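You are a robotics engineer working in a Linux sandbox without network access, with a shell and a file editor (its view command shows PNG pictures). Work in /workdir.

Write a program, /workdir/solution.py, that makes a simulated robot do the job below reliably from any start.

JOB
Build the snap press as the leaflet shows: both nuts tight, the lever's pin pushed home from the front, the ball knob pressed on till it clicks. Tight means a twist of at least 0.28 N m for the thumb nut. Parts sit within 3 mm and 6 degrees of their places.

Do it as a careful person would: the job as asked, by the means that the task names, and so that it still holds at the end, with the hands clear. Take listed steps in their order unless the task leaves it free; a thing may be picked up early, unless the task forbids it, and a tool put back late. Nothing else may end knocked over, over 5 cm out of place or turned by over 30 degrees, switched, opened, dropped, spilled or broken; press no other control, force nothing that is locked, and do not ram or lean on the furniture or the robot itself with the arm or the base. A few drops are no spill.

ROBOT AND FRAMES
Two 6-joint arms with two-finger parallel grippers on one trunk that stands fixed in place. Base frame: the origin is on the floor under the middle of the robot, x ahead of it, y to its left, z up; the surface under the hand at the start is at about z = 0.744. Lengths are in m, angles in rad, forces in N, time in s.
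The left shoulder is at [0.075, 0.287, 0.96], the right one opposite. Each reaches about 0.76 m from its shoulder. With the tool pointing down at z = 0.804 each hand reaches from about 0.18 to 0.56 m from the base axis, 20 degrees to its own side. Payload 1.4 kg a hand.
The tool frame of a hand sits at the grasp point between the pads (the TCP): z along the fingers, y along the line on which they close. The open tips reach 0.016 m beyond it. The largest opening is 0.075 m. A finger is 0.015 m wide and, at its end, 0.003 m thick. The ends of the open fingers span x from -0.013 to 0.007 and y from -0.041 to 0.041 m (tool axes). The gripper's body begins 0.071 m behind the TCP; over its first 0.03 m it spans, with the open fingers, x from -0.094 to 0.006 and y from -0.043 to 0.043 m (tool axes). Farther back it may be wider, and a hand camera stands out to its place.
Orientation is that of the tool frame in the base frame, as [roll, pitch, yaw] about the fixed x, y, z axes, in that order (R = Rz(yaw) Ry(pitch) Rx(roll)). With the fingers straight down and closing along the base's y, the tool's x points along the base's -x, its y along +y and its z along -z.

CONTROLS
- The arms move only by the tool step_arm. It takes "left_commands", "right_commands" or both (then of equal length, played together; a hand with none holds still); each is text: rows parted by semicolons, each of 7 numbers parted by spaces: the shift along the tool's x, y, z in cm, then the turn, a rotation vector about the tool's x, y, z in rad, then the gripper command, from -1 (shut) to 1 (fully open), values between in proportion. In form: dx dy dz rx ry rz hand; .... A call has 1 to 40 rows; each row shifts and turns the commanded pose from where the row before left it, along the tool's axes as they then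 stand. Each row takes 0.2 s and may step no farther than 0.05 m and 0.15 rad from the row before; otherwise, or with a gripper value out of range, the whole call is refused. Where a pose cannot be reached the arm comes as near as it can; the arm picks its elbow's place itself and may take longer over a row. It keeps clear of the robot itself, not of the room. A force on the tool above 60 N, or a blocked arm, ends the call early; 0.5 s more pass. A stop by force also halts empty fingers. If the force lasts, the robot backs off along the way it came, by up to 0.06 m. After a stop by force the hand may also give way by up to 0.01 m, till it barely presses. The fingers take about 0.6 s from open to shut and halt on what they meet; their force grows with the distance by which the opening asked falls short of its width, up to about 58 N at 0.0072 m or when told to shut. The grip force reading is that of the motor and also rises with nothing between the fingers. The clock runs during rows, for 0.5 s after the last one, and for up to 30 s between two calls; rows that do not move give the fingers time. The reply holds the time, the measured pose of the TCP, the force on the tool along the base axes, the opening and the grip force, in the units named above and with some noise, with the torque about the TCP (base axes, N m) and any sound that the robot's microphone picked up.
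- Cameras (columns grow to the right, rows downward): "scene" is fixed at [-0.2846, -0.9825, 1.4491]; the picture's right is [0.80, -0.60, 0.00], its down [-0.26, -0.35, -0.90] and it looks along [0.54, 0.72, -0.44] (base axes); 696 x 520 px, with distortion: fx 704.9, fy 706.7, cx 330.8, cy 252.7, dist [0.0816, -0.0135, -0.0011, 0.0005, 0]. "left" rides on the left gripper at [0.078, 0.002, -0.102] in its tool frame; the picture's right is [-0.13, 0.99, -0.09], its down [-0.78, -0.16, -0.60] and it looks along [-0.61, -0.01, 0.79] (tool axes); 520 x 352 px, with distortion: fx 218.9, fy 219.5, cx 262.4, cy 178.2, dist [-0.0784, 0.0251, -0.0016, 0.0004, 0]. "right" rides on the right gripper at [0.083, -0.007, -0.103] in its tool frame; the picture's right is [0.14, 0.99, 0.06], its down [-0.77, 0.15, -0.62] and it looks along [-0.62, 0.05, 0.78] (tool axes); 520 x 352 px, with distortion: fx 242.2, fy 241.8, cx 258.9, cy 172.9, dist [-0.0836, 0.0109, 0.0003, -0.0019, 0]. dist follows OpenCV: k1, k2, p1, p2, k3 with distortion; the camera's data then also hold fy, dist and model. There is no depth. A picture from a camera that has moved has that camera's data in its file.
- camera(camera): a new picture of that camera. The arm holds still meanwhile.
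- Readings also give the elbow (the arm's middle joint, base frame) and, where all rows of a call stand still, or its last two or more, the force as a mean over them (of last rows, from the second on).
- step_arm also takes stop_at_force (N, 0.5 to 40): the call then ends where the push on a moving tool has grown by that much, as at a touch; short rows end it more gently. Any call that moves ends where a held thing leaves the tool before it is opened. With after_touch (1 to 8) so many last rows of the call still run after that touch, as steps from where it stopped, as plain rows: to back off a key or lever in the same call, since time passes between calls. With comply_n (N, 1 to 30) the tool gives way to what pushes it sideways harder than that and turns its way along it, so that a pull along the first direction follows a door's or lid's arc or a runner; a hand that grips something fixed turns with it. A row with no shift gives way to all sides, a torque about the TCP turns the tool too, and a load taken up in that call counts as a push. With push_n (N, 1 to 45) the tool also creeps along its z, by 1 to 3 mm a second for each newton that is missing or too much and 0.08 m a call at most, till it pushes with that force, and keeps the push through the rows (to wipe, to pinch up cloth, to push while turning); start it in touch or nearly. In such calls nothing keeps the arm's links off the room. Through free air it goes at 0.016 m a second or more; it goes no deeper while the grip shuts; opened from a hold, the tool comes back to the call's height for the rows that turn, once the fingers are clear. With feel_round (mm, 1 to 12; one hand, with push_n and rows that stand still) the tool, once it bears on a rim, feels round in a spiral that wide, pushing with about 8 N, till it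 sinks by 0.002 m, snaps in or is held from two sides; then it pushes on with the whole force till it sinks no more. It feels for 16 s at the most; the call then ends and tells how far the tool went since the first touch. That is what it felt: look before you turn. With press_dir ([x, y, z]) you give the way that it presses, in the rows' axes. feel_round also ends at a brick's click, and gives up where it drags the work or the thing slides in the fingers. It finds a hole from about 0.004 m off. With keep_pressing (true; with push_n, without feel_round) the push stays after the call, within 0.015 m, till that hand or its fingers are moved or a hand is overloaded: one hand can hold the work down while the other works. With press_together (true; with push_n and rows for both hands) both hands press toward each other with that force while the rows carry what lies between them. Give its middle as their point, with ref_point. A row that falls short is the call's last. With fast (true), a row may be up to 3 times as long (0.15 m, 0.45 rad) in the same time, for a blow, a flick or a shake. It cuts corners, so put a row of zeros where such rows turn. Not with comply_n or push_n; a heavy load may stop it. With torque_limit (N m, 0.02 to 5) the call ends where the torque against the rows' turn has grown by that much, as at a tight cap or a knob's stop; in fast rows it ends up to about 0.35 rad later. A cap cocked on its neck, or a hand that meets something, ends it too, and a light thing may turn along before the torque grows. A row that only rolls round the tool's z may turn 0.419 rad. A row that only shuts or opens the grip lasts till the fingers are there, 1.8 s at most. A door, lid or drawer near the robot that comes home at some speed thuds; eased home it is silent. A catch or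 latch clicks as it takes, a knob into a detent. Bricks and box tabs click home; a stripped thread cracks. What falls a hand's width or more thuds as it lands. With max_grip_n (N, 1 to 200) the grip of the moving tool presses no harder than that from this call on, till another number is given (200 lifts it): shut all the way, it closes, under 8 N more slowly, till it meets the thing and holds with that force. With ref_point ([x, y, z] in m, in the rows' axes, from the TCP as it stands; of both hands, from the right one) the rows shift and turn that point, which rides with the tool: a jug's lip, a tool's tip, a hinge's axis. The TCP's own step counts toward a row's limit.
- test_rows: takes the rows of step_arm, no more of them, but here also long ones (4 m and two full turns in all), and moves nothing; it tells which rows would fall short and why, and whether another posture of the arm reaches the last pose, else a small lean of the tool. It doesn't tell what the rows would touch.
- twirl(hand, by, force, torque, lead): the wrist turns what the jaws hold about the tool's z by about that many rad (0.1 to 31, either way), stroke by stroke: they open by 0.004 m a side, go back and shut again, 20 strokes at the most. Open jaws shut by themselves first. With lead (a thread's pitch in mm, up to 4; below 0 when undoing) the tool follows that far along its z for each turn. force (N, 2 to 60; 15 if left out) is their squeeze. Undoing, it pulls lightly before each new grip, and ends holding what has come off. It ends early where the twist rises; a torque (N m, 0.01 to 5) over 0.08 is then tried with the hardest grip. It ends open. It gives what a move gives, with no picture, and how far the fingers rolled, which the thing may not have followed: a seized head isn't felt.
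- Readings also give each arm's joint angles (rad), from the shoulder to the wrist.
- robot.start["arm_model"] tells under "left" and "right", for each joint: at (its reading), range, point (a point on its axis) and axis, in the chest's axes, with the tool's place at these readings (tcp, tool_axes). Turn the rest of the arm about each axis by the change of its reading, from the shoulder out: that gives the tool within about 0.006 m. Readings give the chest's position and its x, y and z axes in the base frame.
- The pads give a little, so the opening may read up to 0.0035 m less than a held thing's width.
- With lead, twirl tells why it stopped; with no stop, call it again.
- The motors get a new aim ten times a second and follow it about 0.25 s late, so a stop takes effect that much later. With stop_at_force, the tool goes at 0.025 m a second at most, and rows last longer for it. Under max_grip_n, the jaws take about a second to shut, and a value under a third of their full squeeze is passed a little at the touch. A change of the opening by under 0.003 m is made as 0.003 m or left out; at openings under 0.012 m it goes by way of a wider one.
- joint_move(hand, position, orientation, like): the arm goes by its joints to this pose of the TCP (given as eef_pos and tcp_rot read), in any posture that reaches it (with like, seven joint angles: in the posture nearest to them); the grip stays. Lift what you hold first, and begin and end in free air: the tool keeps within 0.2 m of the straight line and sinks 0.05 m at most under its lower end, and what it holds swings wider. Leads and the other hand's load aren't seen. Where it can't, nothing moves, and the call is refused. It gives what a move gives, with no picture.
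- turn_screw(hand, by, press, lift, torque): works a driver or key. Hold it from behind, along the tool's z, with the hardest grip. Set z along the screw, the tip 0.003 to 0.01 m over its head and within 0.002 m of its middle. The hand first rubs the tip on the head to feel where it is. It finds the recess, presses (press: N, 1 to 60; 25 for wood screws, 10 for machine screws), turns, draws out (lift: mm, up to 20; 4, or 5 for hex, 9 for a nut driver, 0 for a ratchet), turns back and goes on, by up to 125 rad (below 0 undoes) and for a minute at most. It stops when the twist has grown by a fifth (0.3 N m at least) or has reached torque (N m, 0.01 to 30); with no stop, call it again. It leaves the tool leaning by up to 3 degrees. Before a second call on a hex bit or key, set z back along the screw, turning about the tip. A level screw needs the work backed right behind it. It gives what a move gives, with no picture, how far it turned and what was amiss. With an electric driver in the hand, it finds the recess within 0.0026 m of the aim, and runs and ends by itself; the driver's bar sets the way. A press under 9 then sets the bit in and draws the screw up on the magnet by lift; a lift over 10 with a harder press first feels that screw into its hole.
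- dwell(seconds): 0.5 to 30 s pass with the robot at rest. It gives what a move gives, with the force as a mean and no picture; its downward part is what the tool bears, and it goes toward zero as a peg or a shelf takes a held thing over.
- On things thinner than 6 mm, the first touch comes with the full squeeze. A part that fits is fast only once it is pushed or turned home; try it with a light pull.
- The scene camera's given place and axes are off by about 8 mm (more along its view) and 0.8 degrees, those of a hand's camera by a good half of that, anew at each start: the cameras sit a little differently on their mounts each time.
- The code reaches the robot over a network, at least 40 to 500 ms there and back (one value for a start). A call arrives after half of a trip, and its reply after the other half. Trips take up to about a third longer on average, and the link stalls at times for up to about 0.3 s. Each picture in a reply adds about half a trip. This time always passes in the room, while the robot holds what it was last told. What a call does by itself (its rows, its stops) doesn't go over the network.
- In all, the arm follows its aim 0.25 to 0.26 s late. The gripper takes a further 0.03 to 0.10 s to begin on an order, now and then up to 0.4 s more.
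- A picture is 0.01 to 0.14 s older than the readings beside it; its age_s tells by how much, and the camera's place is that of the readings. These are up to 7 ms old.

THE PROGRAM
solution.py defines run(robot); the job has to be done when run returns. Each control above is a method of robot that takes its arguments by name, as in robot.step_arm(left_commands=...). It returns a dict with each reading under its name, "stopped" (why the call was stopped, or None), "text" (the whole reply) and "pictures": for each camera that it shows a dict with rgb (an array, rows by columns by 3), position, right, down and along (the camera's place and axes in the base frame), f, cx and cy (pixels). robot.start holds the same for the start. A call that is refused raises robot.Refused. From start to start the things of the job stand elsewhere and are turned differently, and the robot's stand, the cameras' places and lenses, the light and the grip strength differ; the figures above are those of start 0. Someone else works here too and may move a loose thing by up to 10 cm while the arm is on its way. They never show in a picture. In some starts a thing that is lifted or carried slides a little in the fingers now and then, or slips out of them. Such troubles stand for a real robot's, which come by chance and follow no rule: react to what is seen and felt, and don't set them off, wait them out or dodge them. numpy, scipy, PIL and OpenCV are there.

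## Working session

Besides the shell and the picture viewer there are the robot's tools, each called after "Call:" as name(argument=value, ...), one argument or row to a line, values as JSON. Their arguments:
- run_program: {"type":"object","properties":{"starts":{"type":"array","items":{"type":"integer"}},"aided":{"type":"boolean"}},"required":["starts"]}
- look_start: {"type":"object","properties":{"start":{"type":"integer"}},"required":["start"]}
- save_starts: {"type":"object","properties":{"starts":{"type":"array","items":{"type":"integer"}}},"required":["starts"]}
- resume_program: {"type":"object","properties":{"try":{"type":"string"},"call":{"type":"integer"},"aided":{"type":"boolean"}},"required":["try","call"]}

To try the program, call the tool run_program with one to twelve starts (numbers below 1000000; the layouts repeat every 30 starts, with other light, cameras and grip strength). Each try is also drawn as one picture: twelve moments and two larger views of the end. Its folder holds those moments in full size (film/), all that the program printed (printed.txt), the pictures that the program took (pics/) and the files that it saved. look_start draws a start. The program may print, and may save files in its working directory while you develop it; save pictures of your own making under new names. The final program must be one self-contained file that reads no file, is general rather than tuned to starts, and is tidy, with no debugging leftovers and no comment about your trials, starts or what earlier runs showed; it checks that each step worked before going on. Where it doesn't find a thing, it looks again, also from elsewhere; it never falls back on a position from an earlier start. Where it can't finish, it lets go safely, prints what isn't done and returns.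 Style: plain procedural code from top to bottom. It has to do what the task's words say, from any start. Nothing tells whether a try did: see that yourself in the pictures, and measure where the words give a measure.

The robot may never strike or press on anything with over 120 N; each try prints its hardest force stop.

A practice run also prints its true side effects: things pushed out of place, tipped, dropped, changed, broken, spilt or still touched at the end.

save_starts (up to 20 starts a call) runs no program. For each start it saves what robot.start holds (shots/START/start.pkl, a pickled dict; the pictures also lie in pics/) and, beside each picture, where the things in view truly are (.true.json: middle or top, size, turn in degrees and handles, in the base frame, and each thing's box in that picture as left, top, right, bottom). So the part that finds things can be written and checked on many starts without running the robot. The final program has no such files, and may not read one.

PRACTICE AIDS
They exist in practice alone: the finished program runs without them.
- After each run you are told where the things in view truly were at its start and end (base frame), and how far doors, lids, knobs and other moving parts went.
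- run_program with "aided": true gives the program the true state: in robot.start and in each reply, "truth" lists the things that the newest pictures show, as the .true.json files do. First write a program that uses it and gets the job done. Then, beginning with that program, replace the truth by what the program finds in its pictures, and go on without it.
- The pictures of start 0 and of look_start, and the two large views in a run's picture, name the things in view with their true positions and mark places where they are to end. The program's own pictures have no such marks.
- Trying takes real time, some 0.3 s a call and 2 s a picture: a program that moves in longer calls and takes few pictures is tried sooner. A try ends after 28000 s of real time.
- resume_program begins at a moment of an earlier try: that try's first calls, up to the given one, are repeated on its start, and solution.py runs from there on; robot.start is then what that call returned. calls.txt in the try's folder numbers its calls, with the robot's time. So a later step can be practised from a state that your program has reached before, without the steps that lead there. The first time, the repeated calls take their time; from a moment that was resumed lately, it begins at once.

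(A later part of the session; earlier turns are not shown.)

Call:
run_program(
  starts=[97,99,101,102,104,106,117,119,122,123,126,130],
)

```text
start 97: the program ran to its end; ended at 1957 s after 1013 calls; force stops 0; side effects: none; picture: runs/051_start97/film.png
truly, at the start (base frame, m): die table middle [0.662, 0.275, 0.753], turned 56.0 degrees; edge fence middle [0.654, -0.359, 0.759], turned 123.0 degrees; lower die middle [0.462, -0.236, 0.78], turned -166.0 degrees; return spring middle [0.369, -0.174, 0.793], turned -82.0 degrees; return spring middle [0.384, -0.281, 0.793], turned -82.0 degrees; guide bar middle [0.353, 0.273, 0.77], turned 84.0 degrees; ram middle [0.47, -0.347, 0.798], turned 118.0 degrees; press head middle [0.361, 0.069, 0.785], turned 44.0 degrees; press lever middle [0.45, 0.298, 0.773], turned 154.0 degrees; pivot pin middle [0.466, -0.291, 0.775], turned -85.0 degrees; thumb nut middle [0.377, -0.228, 0.775], turned 48.0 degrees; thumb nut middle [0.392, -0.335, 0.775], turned -118.0 degrees; ball knob middle [0.325, -0.29, 0.761], turned -89.0 degrees; peg board middle [0.38, -0.254, 0.76], turned -82.0 degrees; tension disc middle [0.377, -0.454, 0.774], turned -119.0 degrees; pin rack middle [0.466, -0.291, 0.763], turned -86.0 degrees
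truly, at the end (base frame, m): die table middle [0.448, 0.004, 0.77], turned 87.0 degrees; edge fence middle [0.486, 0.002, 0.776], turned -94.0 degrees; lower die middle [0.448, 0.004, 0.776], turned -172.0 degrees; return spring middle [0.453, 0.071, 0.788], turned -64.0 degrees; return spring middle [0.444, -0.064, 0.788], turned -11.0 degrees; guide bar middle [0.449, 0.004, 0.817], turned -94.0 degrees; ram middle [0.448, 0.004, 0.84], turned 160.0 degrees; press head middle [0.448, 0.004, 0.874], turned -94.0 degrees; press lever middle [0.452, 0.053, 0.89], turned 87.0 degrees; pivot pin middle [0.441, -0.018, 0.892], turned -94.0 degrees; thumb nut middle [0.453, 0.071, 0.867], turned 122.0 degrees; thumb nut middle [0.444, -0.063, 0.866], turned 27.0 degrees; ball knob middle [0.457, 0.128, 0.886], turned -40.0 degrees; tension disc middle [0.377, -0.454, 0.774], turned -119.0 degrees; peg board middle [0.38, -0.254, 0.76], turned -82.0 degrees; cone spring middle [0.348, -0.507, 0.781], turned -119.0 degrees
BUILT
2125

start 99: the program ran to its end; ended at 1752 s after 889 calls; force stops 0; side effects: none; picture: runs/051_start99/film.png
truly, at the start (base frame, m): die table middle [0.667, 0.374, 0.75], turned -124.0 degrees; edge fence middle [0.615, -0.344, 0.756], turned 72.0 degrees; lower die middle [0.527, -0.193, 0.777], turned -48.0 degrees; return spring middle [0.456, -0.166, 0.791], turned -102.0 degrees; return spring middle [0.433, -0.274, 0.791], turned -102.0 degrees; guide bar middle [0.368, 0.259, 0.766], turned -52.0 degrees; ram middle [0.526, -0.307, 0.796], turned -179.0 degrees; press head middle [0.633, 0.41, 0.771], turned 49.0 degrees; press lever middle [0.451, 0.306, 0.769], turned 178.0 degrees; pivot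 pin middle [0.527, -0.25, 0.772], turned -34.0 degrees; thumb nut middle [0.444, -0.22, 0.773], turned -29.0 degrees; thumb nut middle [0.421, -0.328, 0.773], turned 87.0 degrees; ball knob middle [0.342, -0.138, 0.758], turned -55.0 degrees; tension disc middle [0.409, -0.459, 0.77], turned -74.0 degrees; cone spring middle [0.426, -0.514, 0.776], turned -74.0 degrees; peg board middle [0.447, -0.478, 0.758], turned -74.0 degrees
truly, at the end (base frame, m): die table middle [0.484, 0.02, 0.767], turned 90.0 degrees; edge fence middle [0.522, 0.02, 0.774], turned -90.0 degrees; lower die middle [0.484, 0.02, 0.773], turned -123.0 degrees; return spring middle [0.483, -0.049, 0.785], turned -112.0 degrees; return spring middle [0.484, 0.09, 0.785], turned -17.0 degrees; guide bar middle [0.484, 0.02, 0.816], turned -91.0 degrees; ram middle [0.484, 0.02, 0.84], turned -145.0 degrees; press head middle [0.484, 0.02, 0.874], turned -91.0 degrees; press lever middle [0.484, 0.07, 0.891], turned 59.0 degrees; pivot pin middle [0.478, -0.004, 0.892], turned 90.0 degrees; thumb nut middle [0.484, 0.089, 0.866], turned -18.0 degrees; thumb nut middle [0.483, -0.049, 0.866], turned 118.0 degrees; ball knob middle [0.485, 0.147, 0.888], turned -15.0 degrees; tension disc middle [0.409, -0.459, 0.77], turned -74.0 degrees; felt washer middle [0.469, -0.441, 0.77], turned -74.0 degrees; parts board middle [0.456, 0.295, 0.751], turned -74.0 degrees
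BUILT
2102

start 101: the program ran to its end; ended at 1776 s after 1038 calls; force stops 1, the hardest at 60 N; side effects: none; picture: runs/051_start101/film.png
truly, at the start (base frame, m): die table middle [0.464, 0.17, 0.737], turned 179.0 degrees; edge fence middle [0.453, -0.435, 0.743], turned -156.0 degrees; lower die middle [0.497, -0.199, 0.764], turned 19.0 degrees; return spring middle [0.425, -0.199, 0.778], turned -99.0 degrees; return spring middle [0.406, -0.307, 0.778], turned -99.0 degrees; guide bar middle [0.341, 0.349, 0.753], turned -67.0 degrees; ram middle [0.487, -0.313, 0.783], turned 38.0 degrees; press head middle [0.61, 0.387, 0.759], turned -20.0 degrees; press lever middle [0.424, 0.334, 0.755], turned -102.0 degrees; pivot pin middle [0.492, -0.256, 0.759], turned -151.0 degrees; thumb nut middle [0.416, -0.253, 0.76], turned -68.0 degrees; thumb nut middle [0.397, -0.362, 0.76], turned 171.0 degrees; ball knob middle [0.342, -0.113, 0.745], turned -126.0 degrees; peg board middle [0.411, -0.28, 0.744], turned -99.0 degrees; pin rack middle [0.492, -0.256, 0.748], turned -95.0 degrees; tension disc middle [0.397, -0.521, 0.756], turned -94.0 degrees
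truly, at the end (base frame, m): die table middle [0.462, 0.009, 0.755], turned 91.0 degrees; lower die middle [0.463, 0.009, 0.761], turned 9.0 degrees; return spring middle [0.463, -0.06, 0.772], turned -67.0 degrees; return spring middle [0.462, 0.077, 0.772], turned -62.0 degrees; guide bar middle [0.463, 0.008, 0.803], turned 91.0 degrees; ram middle [0.462, 0.009, 0.826], turned 67.0 degrees; press head middle [0.462, 0.009, 0.861], turned -89.0 degrees; press lever middle [0.461, 0.059, 0.876], turned 90.0 degrees; pivot pin middle [0.457, -0.014, 0.879], turned 89.0 degrees; thumb nut middle [0.462, 0.077, 0.852], turned -95.0 degrees; thumb nut middle [0.463, -0.06, 0.852], turned 179.0 degrees; ball knob middle [0.461, 0.136, 0.873], turned 0.0 degrees; peg board middle [0.412, -0.281, 0.744], turned -100.0 degrees; parts board middle [0.423, 0.311, 0.739], turned -102.0 degrees; tension disc middle [0.397, -0.521, 0.756], turned -94.0 degrees; pin rack middle [0.492, -0.256, 0.748], turned -95.0 degrees
BUILT
1966

start 102: the program ran to its end; ended at 2244 s after 1116 calls; force stops 0; side effects: none; picture: runs/051_start102/film.png
truly, at the start (base frame, m): die table middle [0.68, 0.392, 0.752], turned -156.0 degrees; edge fence middle [0.586, -0.218, 0.759], turned -148.0 degrees; lower die middle [0.497, -0.048, 0.78], turned -62.0 degrees; return spring middle [0.401, -0.078, 0.794], turned -90.0 degrees; return spring middle [0.4, -0.19, 0.794], turned -90.0 degrees; guide bar middle [0.331, 0.452, 0.77], turned -97.0 degrees; ram middle [0.475, -0.161, 0.799], turned 53.0 degrees; press head middle [0.552, 0.486, 0.76], turned 153.0 degrees; press lever middle [0.408, 0.447, 0.773], turned -117.0 degrees; pivot pin middle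 [0.486, -0.105, 0.775], turned -31.0 degrees; thumb nut middle [0.4, -0.134, 0.776], turned 123.0 degrees; thumb nut middle [0.4, -0.245, 0.776], turned 137.0 degrees; ball knob middle [0.315, -0.092, 0.761], turned -79.0 degrees; cone spring middle [0.379, -0.402, 0.776], turned -126.0 degrees; tension nut middle [0.424, -0.436, 0.774], turned -126.0 degrees; tension disc middle [0.409, -0.36, 0.77], turned -126.0 degrees
truly, at the end (base frame, m): die table middle [0.441, 0.11, 0.77], turned 91.0 degrees; edge fence middle [0.48, 0.11, 0.777], turned -90.0 degrees; lower die middle [0.44, 0.11, 0.776], turned -26.0 degrees; return spring middle [0.441, 0.04, 0.788], turned -77.0 degrees; return spring middle [0.44, 0.18, 0.788], turned -64.0 degrees; guide bar middle [0.44, 0.11, 0.819], turned 91.0 degrees; ram middle [0.44, 0.11, 0.843], turned 79.0 degrees; press head middle [0.44, 0.11, 0.878], turned -90.0 degrees; press lever middle [0.439, 0.16, 0.894], turned 88.0 degrees; pivot pin middle [0.434, 0.087, 0.896], turned 89.0 degrees; thumb nut middle [0.44, 0.18, 0.869], turned -41.0 degrees; thumb nut middle [0.441, 0.041, 0.869], turned -10.0 degrees; ball knob middle [0.439, 0.239, 0.89], turned 0.0 degrees; cone spring middle [0.379, -0.402, 0.776], turned -126.0 degrees; tension disc middle [0.409, -0.36, 0.77], turned -126.0 degrees; tension nut middle [0.424, -0.436, 0.774], turned -126.0 degrees
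BUILT
2552

start 104: the program ran to its end; ended at 1679 s after 895 calls; force stops 0; side effects: none; picture: runs/051_start104/film.png
truly, at the start (base frame, m): die table middle [0.59, 0.374, 0.747], turned 68.0 degrees; edge fence middle [0.58, -0.231, 0.753], turned 169.0 degrees; lower die middle [0.446, -0.085, 0.774], turned -128.0 degrees; return spring middle [0.356, -0.09, 0.787], turned -88.0 degrees; return spring middle [0.359, -0.198, 0.787], turned -88.0 degrees; guide bar middle [0.299, 0.4, 0.765], turned 72.0 degrees; ram middle [0.441, -0.197, 0.792], turned 59.0 degrees; press head middle [0.483, 0.446, 0.784], turned 136.0 degrees; press lever middle [0.379, 0.397, 0.766], turned -95.0 degrees; pivot pin middle [0.443, -0.141, 0.768], turned 176.0 degrees; thumb nut middle [0.357, -0.144, 0.769], turned 91.0 degrees; thumb nut middle [0.36, -0.253, 0.769], turned 56.0 degrees; ball knob middle [0.273, -0.124, 0.755], turned 147.0 degrees; cone spring middle [0.351, -0.429, 0.771], turned -109.0 degrees; tension disc middle [0.369, -0.378, 0.765], turned -109.0 degrees; tension nut middle [0.406, -0.448, 0.769], turned -109.0 degrees
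truly, at the end (base frame, m): die table middle [0.398, 0.083, 0.764], turned -91.0 degrees; edge fence middle [0.436, 0.082, 0.77], turned -91.0 degrees; lower die middle [0.398, 0.083, 0.77], turned -101.0 degrees; return spring middle [0.397, 0.015, 0.782], turned -133.0 degrees; return spring middle [0.4, 0.15, 0.782], turned -55.0 degrees; guide bar middle [0.399, 0.082, 0.812], turned -91.0 degrees; ram middle [0.398, 0.083, 0.835], turned 86.0 degrees; press head middle [0.398, 0.083, 0.869], turned -91.0 degrees; press lever middle [0.4, 0.132, 0.884], turned 88.0 degrees; pivot pin middle [0.392, 0.06, 0.887], turned 88.0 degrees; thumb nut middle [0.399, 0.15, 0.86], turned 123.0 degrees; thumb nut middle [0.397, 0.015, 0.86], turned 118.0 degrees; ball knob middle [0.402, 0.208, 0.881], turned 4.0 degrees; tension disc middle [0.369, -0.378, 0.765], turned -109.0 degrees; cone spring middle [0.351, -0.429, 0.771], turned -109.0 degrees; felt washer middle [0.423, -0.397, 0.765], turned -109.0 degrees
BUILT
1996

start 106: the program ran to its end; ended at 1709 s after 970 calls; force stops 0; side effects: none; picture: runs/051_start106/film.png
truly, at the start (base frame, m): die table middle [0.665, 0.318, 0.752], turned -22.0 degrees; edge fence middle [0.49, -0.409, 0.758], turned 74.0 degrees; lower die middle [0.497, -0.179, 0.779], turned -158.0 degrees; return spring middle [0.425, -0.152, 0.793], turned -100.0 degrees; return spring middle [0.407, -0.26, 0.793], turned -100.0 degrees; guide bar middle [0.356, 0.258, 0.768], turned 93.0 degrees; ram middle [0.504, -0.292, 0.797], turned -127.0 degrees; press head middle [0.473, 0.397, 0.782], turned -101.0 degrees; press lever middle [0.41, 0.278, 0.771], turned 86.0 degrees; pivot pin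 middle [0.501, -0.236, 0.774], turned -54.0 degrees; thumb nut middle [0.416, -0.206, 0.775], turned -41.0 degrees; thumb nut middle [0.397, -0.313, 0.775], turned 111.0 degrees; ball knob middle [0.34, -0.132, 0.76], turned -83.0 degrees; cone spring middle [0.375, -0.535, 0.775], turned -114.0 degrees; tension disc middle [0.396, -0.487, 0.769], turned -114.0 degrees; tension nut middle [0.426, -0.558, 0.773], turned -114.0 degrees
truly, at the end (base frame, m): die table middle [0.449, -0.004, 0.769], turned -92.0 degrees; edge fence middle [0.488, -0.006, 0.776], turned 87.0 degrees; lower die middle [0.449, -0.003, 0.775], turned -171.0 degrees; return spring middle [0.446, -0.072, 0.787], turned -112.0 degrees; return spring middle [0.453, 0.065, 0.787], turned -69.0 degrees; guide bar middle [0.45, -0.003, 0.817], turned 87.0 degrees; ram middle [0.45, -0.004, 0.84], turned -88.0 degrees; press head middle [0.449, -0.004, 0.875], turned -93.0 degrees; press lever middle [0.452, 0.045, 0.89], turned 88.0 degrees; pivot pin middle [0.443, -0.027, 0.893], turned 87.0 degrees; thumb nut middle [0.453, 0.064, 0.866], turned 79.0 degrees; thumb nut middle [0.446, -0.072, 0.866], turned -79.0 degrees; ball knob middle [0.456, 0.122, 0.887], turned -6.0 degrees; parts board middle [0.406, 0.267, 0.753], turned -89.0 degrees; tension disc middle [0.396, -0.487, 0.769], turned -114.0 degrees; peg board middle [0.411, -0.233, 0.759], turned -100.0 degrees
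BUILT
2012

start 117: the program ran to its end; ended at 1777 s after 928 calls; force stops 0; side effects: none; picture: runs/051_start117/film.png
truly, at the start (base frame, m): die table middle [0.327, 0.272, 0.739], turned -6.0 degrees; edge fence middle [0.584, -0.18, 0.745], turned -16.0 degrees; lower die middle [0.48, -0.164, 0.766], turned 11.0 degrees; return spring middle [0.364, -0.032, 0.78], turned -94.0 degrees; return spring middle [0.357, -0.141, 0.78], turned -94.0 degrees; guide bar middle [0.339, 0.453, 0.755], turned 92.0 degrees; ram middle [0.428, -0.265, 0.785], turned -158.0 degrees; press head middle [0.402, 0.063, 0.778], turned -30.0 degrees; press lever middle [0.418, 0.419, 0.756], turned 69.0 degrees; pivot pin middle [0.454, -0.215, 0.761], turned -136.0 degrees; thumb nut middle [0.361, -0.087, 0.762], turned -88.0 degrees; thumb nut middle [0.354, -0.196, 0.762], turned -96.0 degrees; ball knob middle [0.26, -0.164, 0.747], turned -10.0 degrees; pin rack middle [0.454, -0.215, 0.75], turned -117.0 degrees; peg board middle [0.359, -0.114, 0.746], turned -94.0 degrees; tension disc middle [0.323, -0.392, 0.757], turned -129.0 degrees
truly, at the end (base frame, m): die table middle [0.404, 0.102, 0.757], turned -90.0 degrees; edge fence middle [0.442, 0.102, 0.763], turned 90.0 degrees; lower die middle [0.404, 0.102, 0.762], turned 7.0 degrees; return spring middle [0.404, 0.033, 0.774], turned -64.0 degrees; return spring middle [0.404, 0.17, 0.774], turned 120.0 degrees; guide bar middle [0.404, 0.102, 0.804], turned -90.0 degrees; ram middle [0.403, 0.102, 0.828], turned -125.0 degrees; press head middle [0.403, 0.101, 0.862], turned -90.0 degrees; press lever middle [0.418, 0.419, 0.756], turned 69.0 degrees; pivot pin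 middle [0.454, -0.215, 0.761], turned -136.0 degrees; thumb nut middle [0.404, 0.17, 0.854], turned 104.0 degrees; thumb nut middle [0.354, -0.196, 0.762], turned -96.0 degrees; ball knob middle [0.26, -0.164, 0.747], turned -10.0 degrees; tension disc middle [0.323, -0.392, 0.757], turned -129.0 degrees; cone spring middle [0.29, -0.434, 0.763], turned -129.0 degrees; felt washer middle [0.368, -0.428, 0.757], turned -129.0 degrees
the nut 1 cannot be fitted
2009

start 119: the program ran to its end; ended at 1503 s after 899 calls; force stops 0; side effects: none; picture: runs/051_start119/film.png
truly, at the start (base frame, m): die table middle [0.52, 0.471, 0.738], turned -49.0 degrees; edge fence middle [0.553, -0.111, 0.744], turned -136.0 degrees; lower die middle [0.427, -0.002, 0.765], turned 38.0 degrees; return spring middle [0.355, -0.019, 0.778], turned -89.0 degrees; return spring middle [0.357, -0.127, 0.778], turned -89.0 degrees; guide bar middle [0.258, 0.473, 0.755], turned 109.0 degrees; ram middle [0.465, -0.108, 0.783], turned 141.0 degrees; press head middle [0.449, 0.548, 0.767], turned -38.0 degrees; press lever middle [0.315, 0.503, 0.757], turned -97.0 degrees; pivot pin middle [0.446, -0.055, 0.759], turned 132.0 degrees; thumb nut middle [0.356, -0.073, 0.76], turned -154.0 degrees; thumb nut middle [0.357, -0.182, 0.76], turned 47.0 degrees; ball knob middle [0.263, 0.042, 0.746], turned 84.0 degrees; cone spring middle [0.356, -0.416, 0.765], turned -59.0 degrees; tension disc middle [0.324, -0.364, 0.759], turned -59.0 degrees; tension nut middle [0.411, -0.382, 0.763], turned -59.0 degrees
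truly, at the end (base frame, m): die table middle [0.372, 0.167, 0.755], turned 95.0 degrees; edge fence middle [0.41, 0.17, 0.761], turned -86.0 degrees; lower die middle [0.372, 0.167, 0.761], turned 1.0 degrees; return spring middle [0.378, 0.099, 0.772], turned -62.0 degrees; return spring middle [0.366, 0.234, 0.772], turned -92.0 degrees; guide bar middle [0.372, 0.167, 0.802], turned -85.0 degrees; ram middle [0.372, 0.167, 0.826], turned 165.0 degrees; press head middle [0.372, 0.167, 0.86], turned -85.0 degrees; press lever middle [0.368, 0.216, 0.875], turned 96.0 degrees; pivot pin middle [0.367, 0.144, 0.878], turned -85.0 degrees; thumb nut middle [0.366, 0.234, 0.851], turned 50.0 degrees; thumb nut middle [0.378, 0.099, 0.851], turned -64.0 degrees; ball knob middle [0.362, 0.292, 0.872], turned -179.0 degrees; tension disc middle [0.324, -0.364, 0.759], turned -59.0 degrees; felt washer middle [0.38, -0.331, 0.759], turned -59.0 degrees; cone spring middle [0.356, -0.416, 0.765], turned -59.0 degrees
BUILT
1897

start 122: the program ran to its end; ended at 1718 s after 946 calls; force stops 0; side effects: none; picture: runs/051_start122/film.png
truly, at the start (base frame, m): die table middle [0.451, 0.172, 0.752], turned -159.0 degrees; edge fence middle [0.556, -0.412, 0.759], turned -179.0 degrees; lower die middle [0.55, -0.139, 0.78], turned -171.0 degrees; return spring middle [0.434, -0.124, 0.794], turned -70.0 degrees; return spring middle [0.472, -0.229, 0.794], turned -70.0 degrees; guide bar middle [0.388, 0.337, 0.769], turned -89.0 degrees; ram middle [0.583, -0.25, 0.799], turned -10.0 degrees; press head middle [0.614, 0.387, 0.774], turned -74.0 degrees; press lever middle [0.46, 0.355, 0.772], turned -89.0 degrees; pivot pin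 middle [0.567, -0.195, 0.775], turned -4.0 degrees; thumb nut middle [0.453, -0.176, 0.776], turned 80.0 degrees; thumb nut middle [0.491, -0.281, 0.776], turned 68.0 degrees; ball knob middle [0.381, -0.209, 0.761], turned -163.0 degrees; peg board middle [0.462, -0.202, 0.76], turned -70.0 degrees; parts board middle [0.468, 0.339, 0.754], turned -89.0 degrees; pin rack middle [0.567, -0.195, 0.763], turned -74.0 degrees
truly, at the end (base frame, m): die table middle [0.508, 0.04, 0.77], turned 90.0 degrees; lower die middle [0.509, 0.04, 0.776], turned -167.0 degrees; return spring middle [0.508, 0.109, 0.788], turned -172.0 degrees; return spring middle [0.509, -0.03, 0.788], turned 150.0 degrees; guide bar middle [0.508, 0.039, 0.819], turned 90.0 degrees; ram middle [0.508, 0.04, 0.843], turned 12.0 degrees; press head middle [0.509, 0.041, 0.878], turned -90.0 degrees; press lever middle [0.508, 0.091, 0.894], turned 90.0 degrees; pivot pin middle [0.502, 0.017, 0.896], turned -91.0 degrees; thumb nut middle [0.508, 0.11, 0.869], turned -71.0 degrees; thumb nut middle [0.508, -0.03, 0.869], turned -50.0 degrees; ball knob middle [0.508, 0.169, 0.89], turned 1.0 degrees; parts board middle [0.468, 0.339, 0.754], turned -89.0 degrees; peg board middle [0.462, -0.202, 0.76], turned -70.0 degrees; tension disc middle [0.508, -0.478, 0.77], turned -117.0 degrees; cone spring middle [0.484, -0.526, 0.776], turned -117.0 degrees
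BUILT
2102

start 123: the program ran to its end; ended at 1647 s after 962 calls; force stops 0; side effects: none; picture: runs/051_start123/film.png
truly, at the start (base frame, m): die table middle [0.322, 0.197, 0.757], turned -96.0 degrees; edge fence middle [0.345, -0.054, 0.763], turned -124.0 degrees; lower die middle [0.51, -0.117, 0.784], turned -6.0 degrees; return spring middle [0.428, -0.086, 0.798], turned -86.0 degrees; return spring middle [0.435, -0.196, 0.798], turned -86.0 degrees; guide bar middle [0.288, 0.389, 0.774], turned -76.0 degrees; ram middle [0.534, -0.228, 0.803], turned -112.0 degrees; press head middle [0.392, 0.152, 0.796], turned -75.0 degrees; press lever middle [0.369, 0.434, 0.776], turned -76.0 degrees; pivot pin middle [0.522, -0.172, 0.779], turned -71.0 degrees; thumb nut middle [0.431, -0.141, 0.78], turned 23.0 degrees; thumb nut middle [0.438, -0.251, 0.78], turned -114.0 degrees; ball knob middle [0.367, -0.126, 0.765], turned -81.0 degrees; peg board middle [0.433, -0.168, 0.764], turned -86.0 degrees; tension disc middle [0.422, -0.383, 0.775], turned -82.0 degrees; pin rack middle [0.522, -0.172, 0.767], turned -78.0 degrees
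truly, at the end (base frame, m): die table middle [0.441, 0.103, 0.774], turned -84.0 degrees; edge fence middle [0.479, 0.107, 0.781], turned 96.0 degrees; lower die middle [0.441, 0.103, 0.78], turned -24.0 degrees; return spring middle [0.448, 0.034, 0.792], turned 116.0 degrees; return spring middle [0.435, 0.171, 0.792], turned -170.0 degrees; guide bar middle [0.441, 0.103, 0.822], turned 96.0 degrees; ram middle [0.441, 0.103, 0.846], turned -75.0 degrees; press head middle [0.441, 0.102, 0.88], turned -84.0 degrees; press lever middle [0.435, 0.151, 0.896], turned 97.0 degrees; pivot pin middle [0.437, 0.078, 0.898], turned -84.0 degrees; thumb nut middle [0.434, 0.171, 0.872], turned 86.0 degrees; thumb nut middle [0.448, 0.034, 0.872], turned -6.0 degrees; ball knob middle [0.427, 0.228, 0.893], turned 3.0 degrees; tension disc middle [0.422, -0.383, 0.775], turned -82.0 degrees; cone spring middle [0.429, -0.436, 0.78], turned -82.0 degrees; felt washer middle [0.479, -0.375, 0.774], turned -82.0 degrees
BUILT
2036

start 126: the program ran to its end; ended at 1940 s after 964 calls; force stops 0; side effects: none; picture: runs/051_start126/film.png
truly, at the start (base frame, m): die table middle [0.628, 0.377, 0.741], turned -50.0 degrees; edge fence middle [0.319, -0.407, 0.747], turned -144.0 degrees; lower die middle [0.464, -0.142, 0.769], turned 92.0 degrees; return spring middle [0.382, -0.143, 0.783], turned -91.0 degrees; return spring middle [0.38, -0.254, 0.783], turned -91.0 degrees; guide bar middle [0.377, 0.321, 0.757], turned 102.0 degrees; ram middle [0.458, -0.257, 0.788], turned 65.0 degrees; press head middle [0.333, 0.115, 0.773], turned -56.0 degrees; press lever middle [0.443, 0.374, 0.76], turned -82.0 degrees; pivot pin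 middle [0.461, -0.199, 0.763], turned -118.0 degrees; thumb nut middle [0.381, -0.199, 0.764], turned -54.0 degrees; thumb nut middle [0.379, -0.31, 0.764], turned 119.0 degrees; ball knob middle [0.306, -0.145, 0.749], turned 178.0 degrees; peg board middle [0.381, -0.227, 0.748], turned -91.0 degrees; pin rack middle [0.461, -0.199, 0.752], turned -93.0 degrees; tension disc middle [0.352, -0.479, 0.762], turned -97.0 degrees
truly, at the end (base frame, m): die table middle [0.428, 0.042, 0.759], turned 88.0 degrees; edge fence middle [0.467, 0.04, 0.765], turned -92.0 degrees; lower die middle [0.429, 0.042, 0.765], turned 85.0 degrees; return spring middle [0.427, -0.027, 0.777], turned 61.0 degrees; return spring middle [0.432, 0.111, 0.777], turned -66.0 degrees; guide bar middle [0.429, 0.042, 0.807], turned 88.0 degrees; ram middle [0.429, 0.042, 0.831], turned 98.0 degrees; press head middle [0.429, 0.042, 0.866], turned -93.0 degrees; press lever middle [0.431, 0.092, 0.882], turned -93.0 degrees; pivot pin middle [0.422, 0.019, 0.884], turned -93.0 degrees; thumb nut middle [0.432, 0.111, 0.857], turned -144.0 degrees; thumb nut middle [0.426, -0.027, 0.857], turned 67.0 degrees; ball knob middle [0.434, 0.17, 0.879], turned 0.0 degrees; tension disc middle [0.352, -0.479, 0.762], turned -97.0 degrees; peg board middle [0.381, -0.227, 0.748], turned -91.0 degrees; felt washer middle [0.415, -0.487, 0.762], turned -97.0 degrees
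BUILT
2310

start 130: the program ran to its end; ended at 2156 s after 1330 calls; force stops 0; side effects: none; picture: runs/051_start130/film.png
truly, at the start (base frame, m): die table middle [0.712, 0.332, 0.746], turned 93.0 degrees; edge fence middle [0.365, -0.336, 0.752], turned 91.0 degrees; lower die middle [0.565, -0.145, 0.773], turned 119.0 degrees; return spring middle [0.469, -0.201, 0.786], turned -92.0 degrees; return spring middle [0.465, -0.306, 0.786], turned -92.0 degrees; guide bar middle [0.413, 0.243, 0.763], turned 75.0 degrees; ram middle [0.571, -0.253, 0.79], turned -134.0 degrees; press head middle [0.568, 0.198, 0.785], turned 80.0 degrees; press lever middle [0.512, 0.271, 0.766], turned -98.0 degrees; pivot pin middle [0.568, -0.199, 0.767], turned 107.0 degrees; thumb nut middle [0.467, -0.254, 0.768], turned 153.0 degrees; thumb nut middle [0.463, -0.358, 0.768], turned 17.0 degrees; ball knob middle [0.385, -0.23, 0.754], turned -131.0 degrees; peg board middle [0.466, -0.28, 0.753], turned -92.0 degrees; pin rack middle [0.568, -0.199, 0.757], turned -87.0 degrees; tension disc middle [0.451, -0.481, 0.765], turned -98.0 degrees
truly, at the end (base frame, m): die table middle [0.523, 0.004, 0.763], turned 88.0 degrees; edge fence middle [0.56, 0.002, 0.769], turned -93.0 degrees; lower die middle [0.524, 0.004, 0.769], turned 120.0 degrees; return spring middle [0.527, 0.07, 0.78], turned -63.0 degrees; return spring middle [0.52, -0.061, 0.78], turned -113.0 degrees; guide bar middle [0.523, 0.004, 0.809], turned -93.0 degrees; ram middle [0.524, 0.005, 0.831], turned -120.0 degrees; press head middle [0.524, 0.005, 0.864], turned -93.0 degrees; press lever middle [0.527, 0.052, 0.879], turned 88.0 degrees; pivot pin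 middle [0.517, -0.017, 0.881], turned -94.0 degrees; thumb nut middle [0.527, 0.069, 0.856], turned -137.0 degrees; thumb nut middle [0.52, -0.061, 0.856], turned 122.0 degrees; ball knob middle [0.531, 0.125, 0.876], turned -3.0 degrees; peg board middle [0.466, -0.28, 0.753], turned -92.0 degrees; tension disc middle [0.451, -0.481, 0.765], turned -98.0 degrees; parts board middle [0.508, 0.253, 0.749], turned -98.0 degrees
BUILT
2271
```

```bash
cd /workdir; ls runs | tail -15; wc -l src/*.py; cat tools/lg.sh
```

```text
050_start94
050_start95
050_start96
051_start101
051_start102
051_start104
051_start106
051_start117
051_start119
051_start122
051_start123
051_start126
051_start130
051_start97
051_start99
   161 src/a_geometry.py
   127 src/b_shapes.py
   198 src/c_belief.py
   219 src/d_vision.py
   144 src/e_search.py
   108 src/f_motion.py
   121 src/g_clear.py
   282 src/h_grasps.py
   268 src/i_looking.py
   333 src/j_handling.py
   129 src/k_fitting.py
    69 src/l_nuts.py
   195 src/m_job.py
  2354 total
#!/bin/bash
# lg.sh RUN FROM TO
grep -v '^       \[' /workdir/runs/$1/log.txt | awk '/look/{l=$2;next}{print l+0,$0}' | sed 's/  */ /g' | cut -c1-${4:-130} | awk -v a=${2:-0} -v b=${3:-9999} '$1>=a && $1<=b' | uniq -c | sed 's/^ *1 //'
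```

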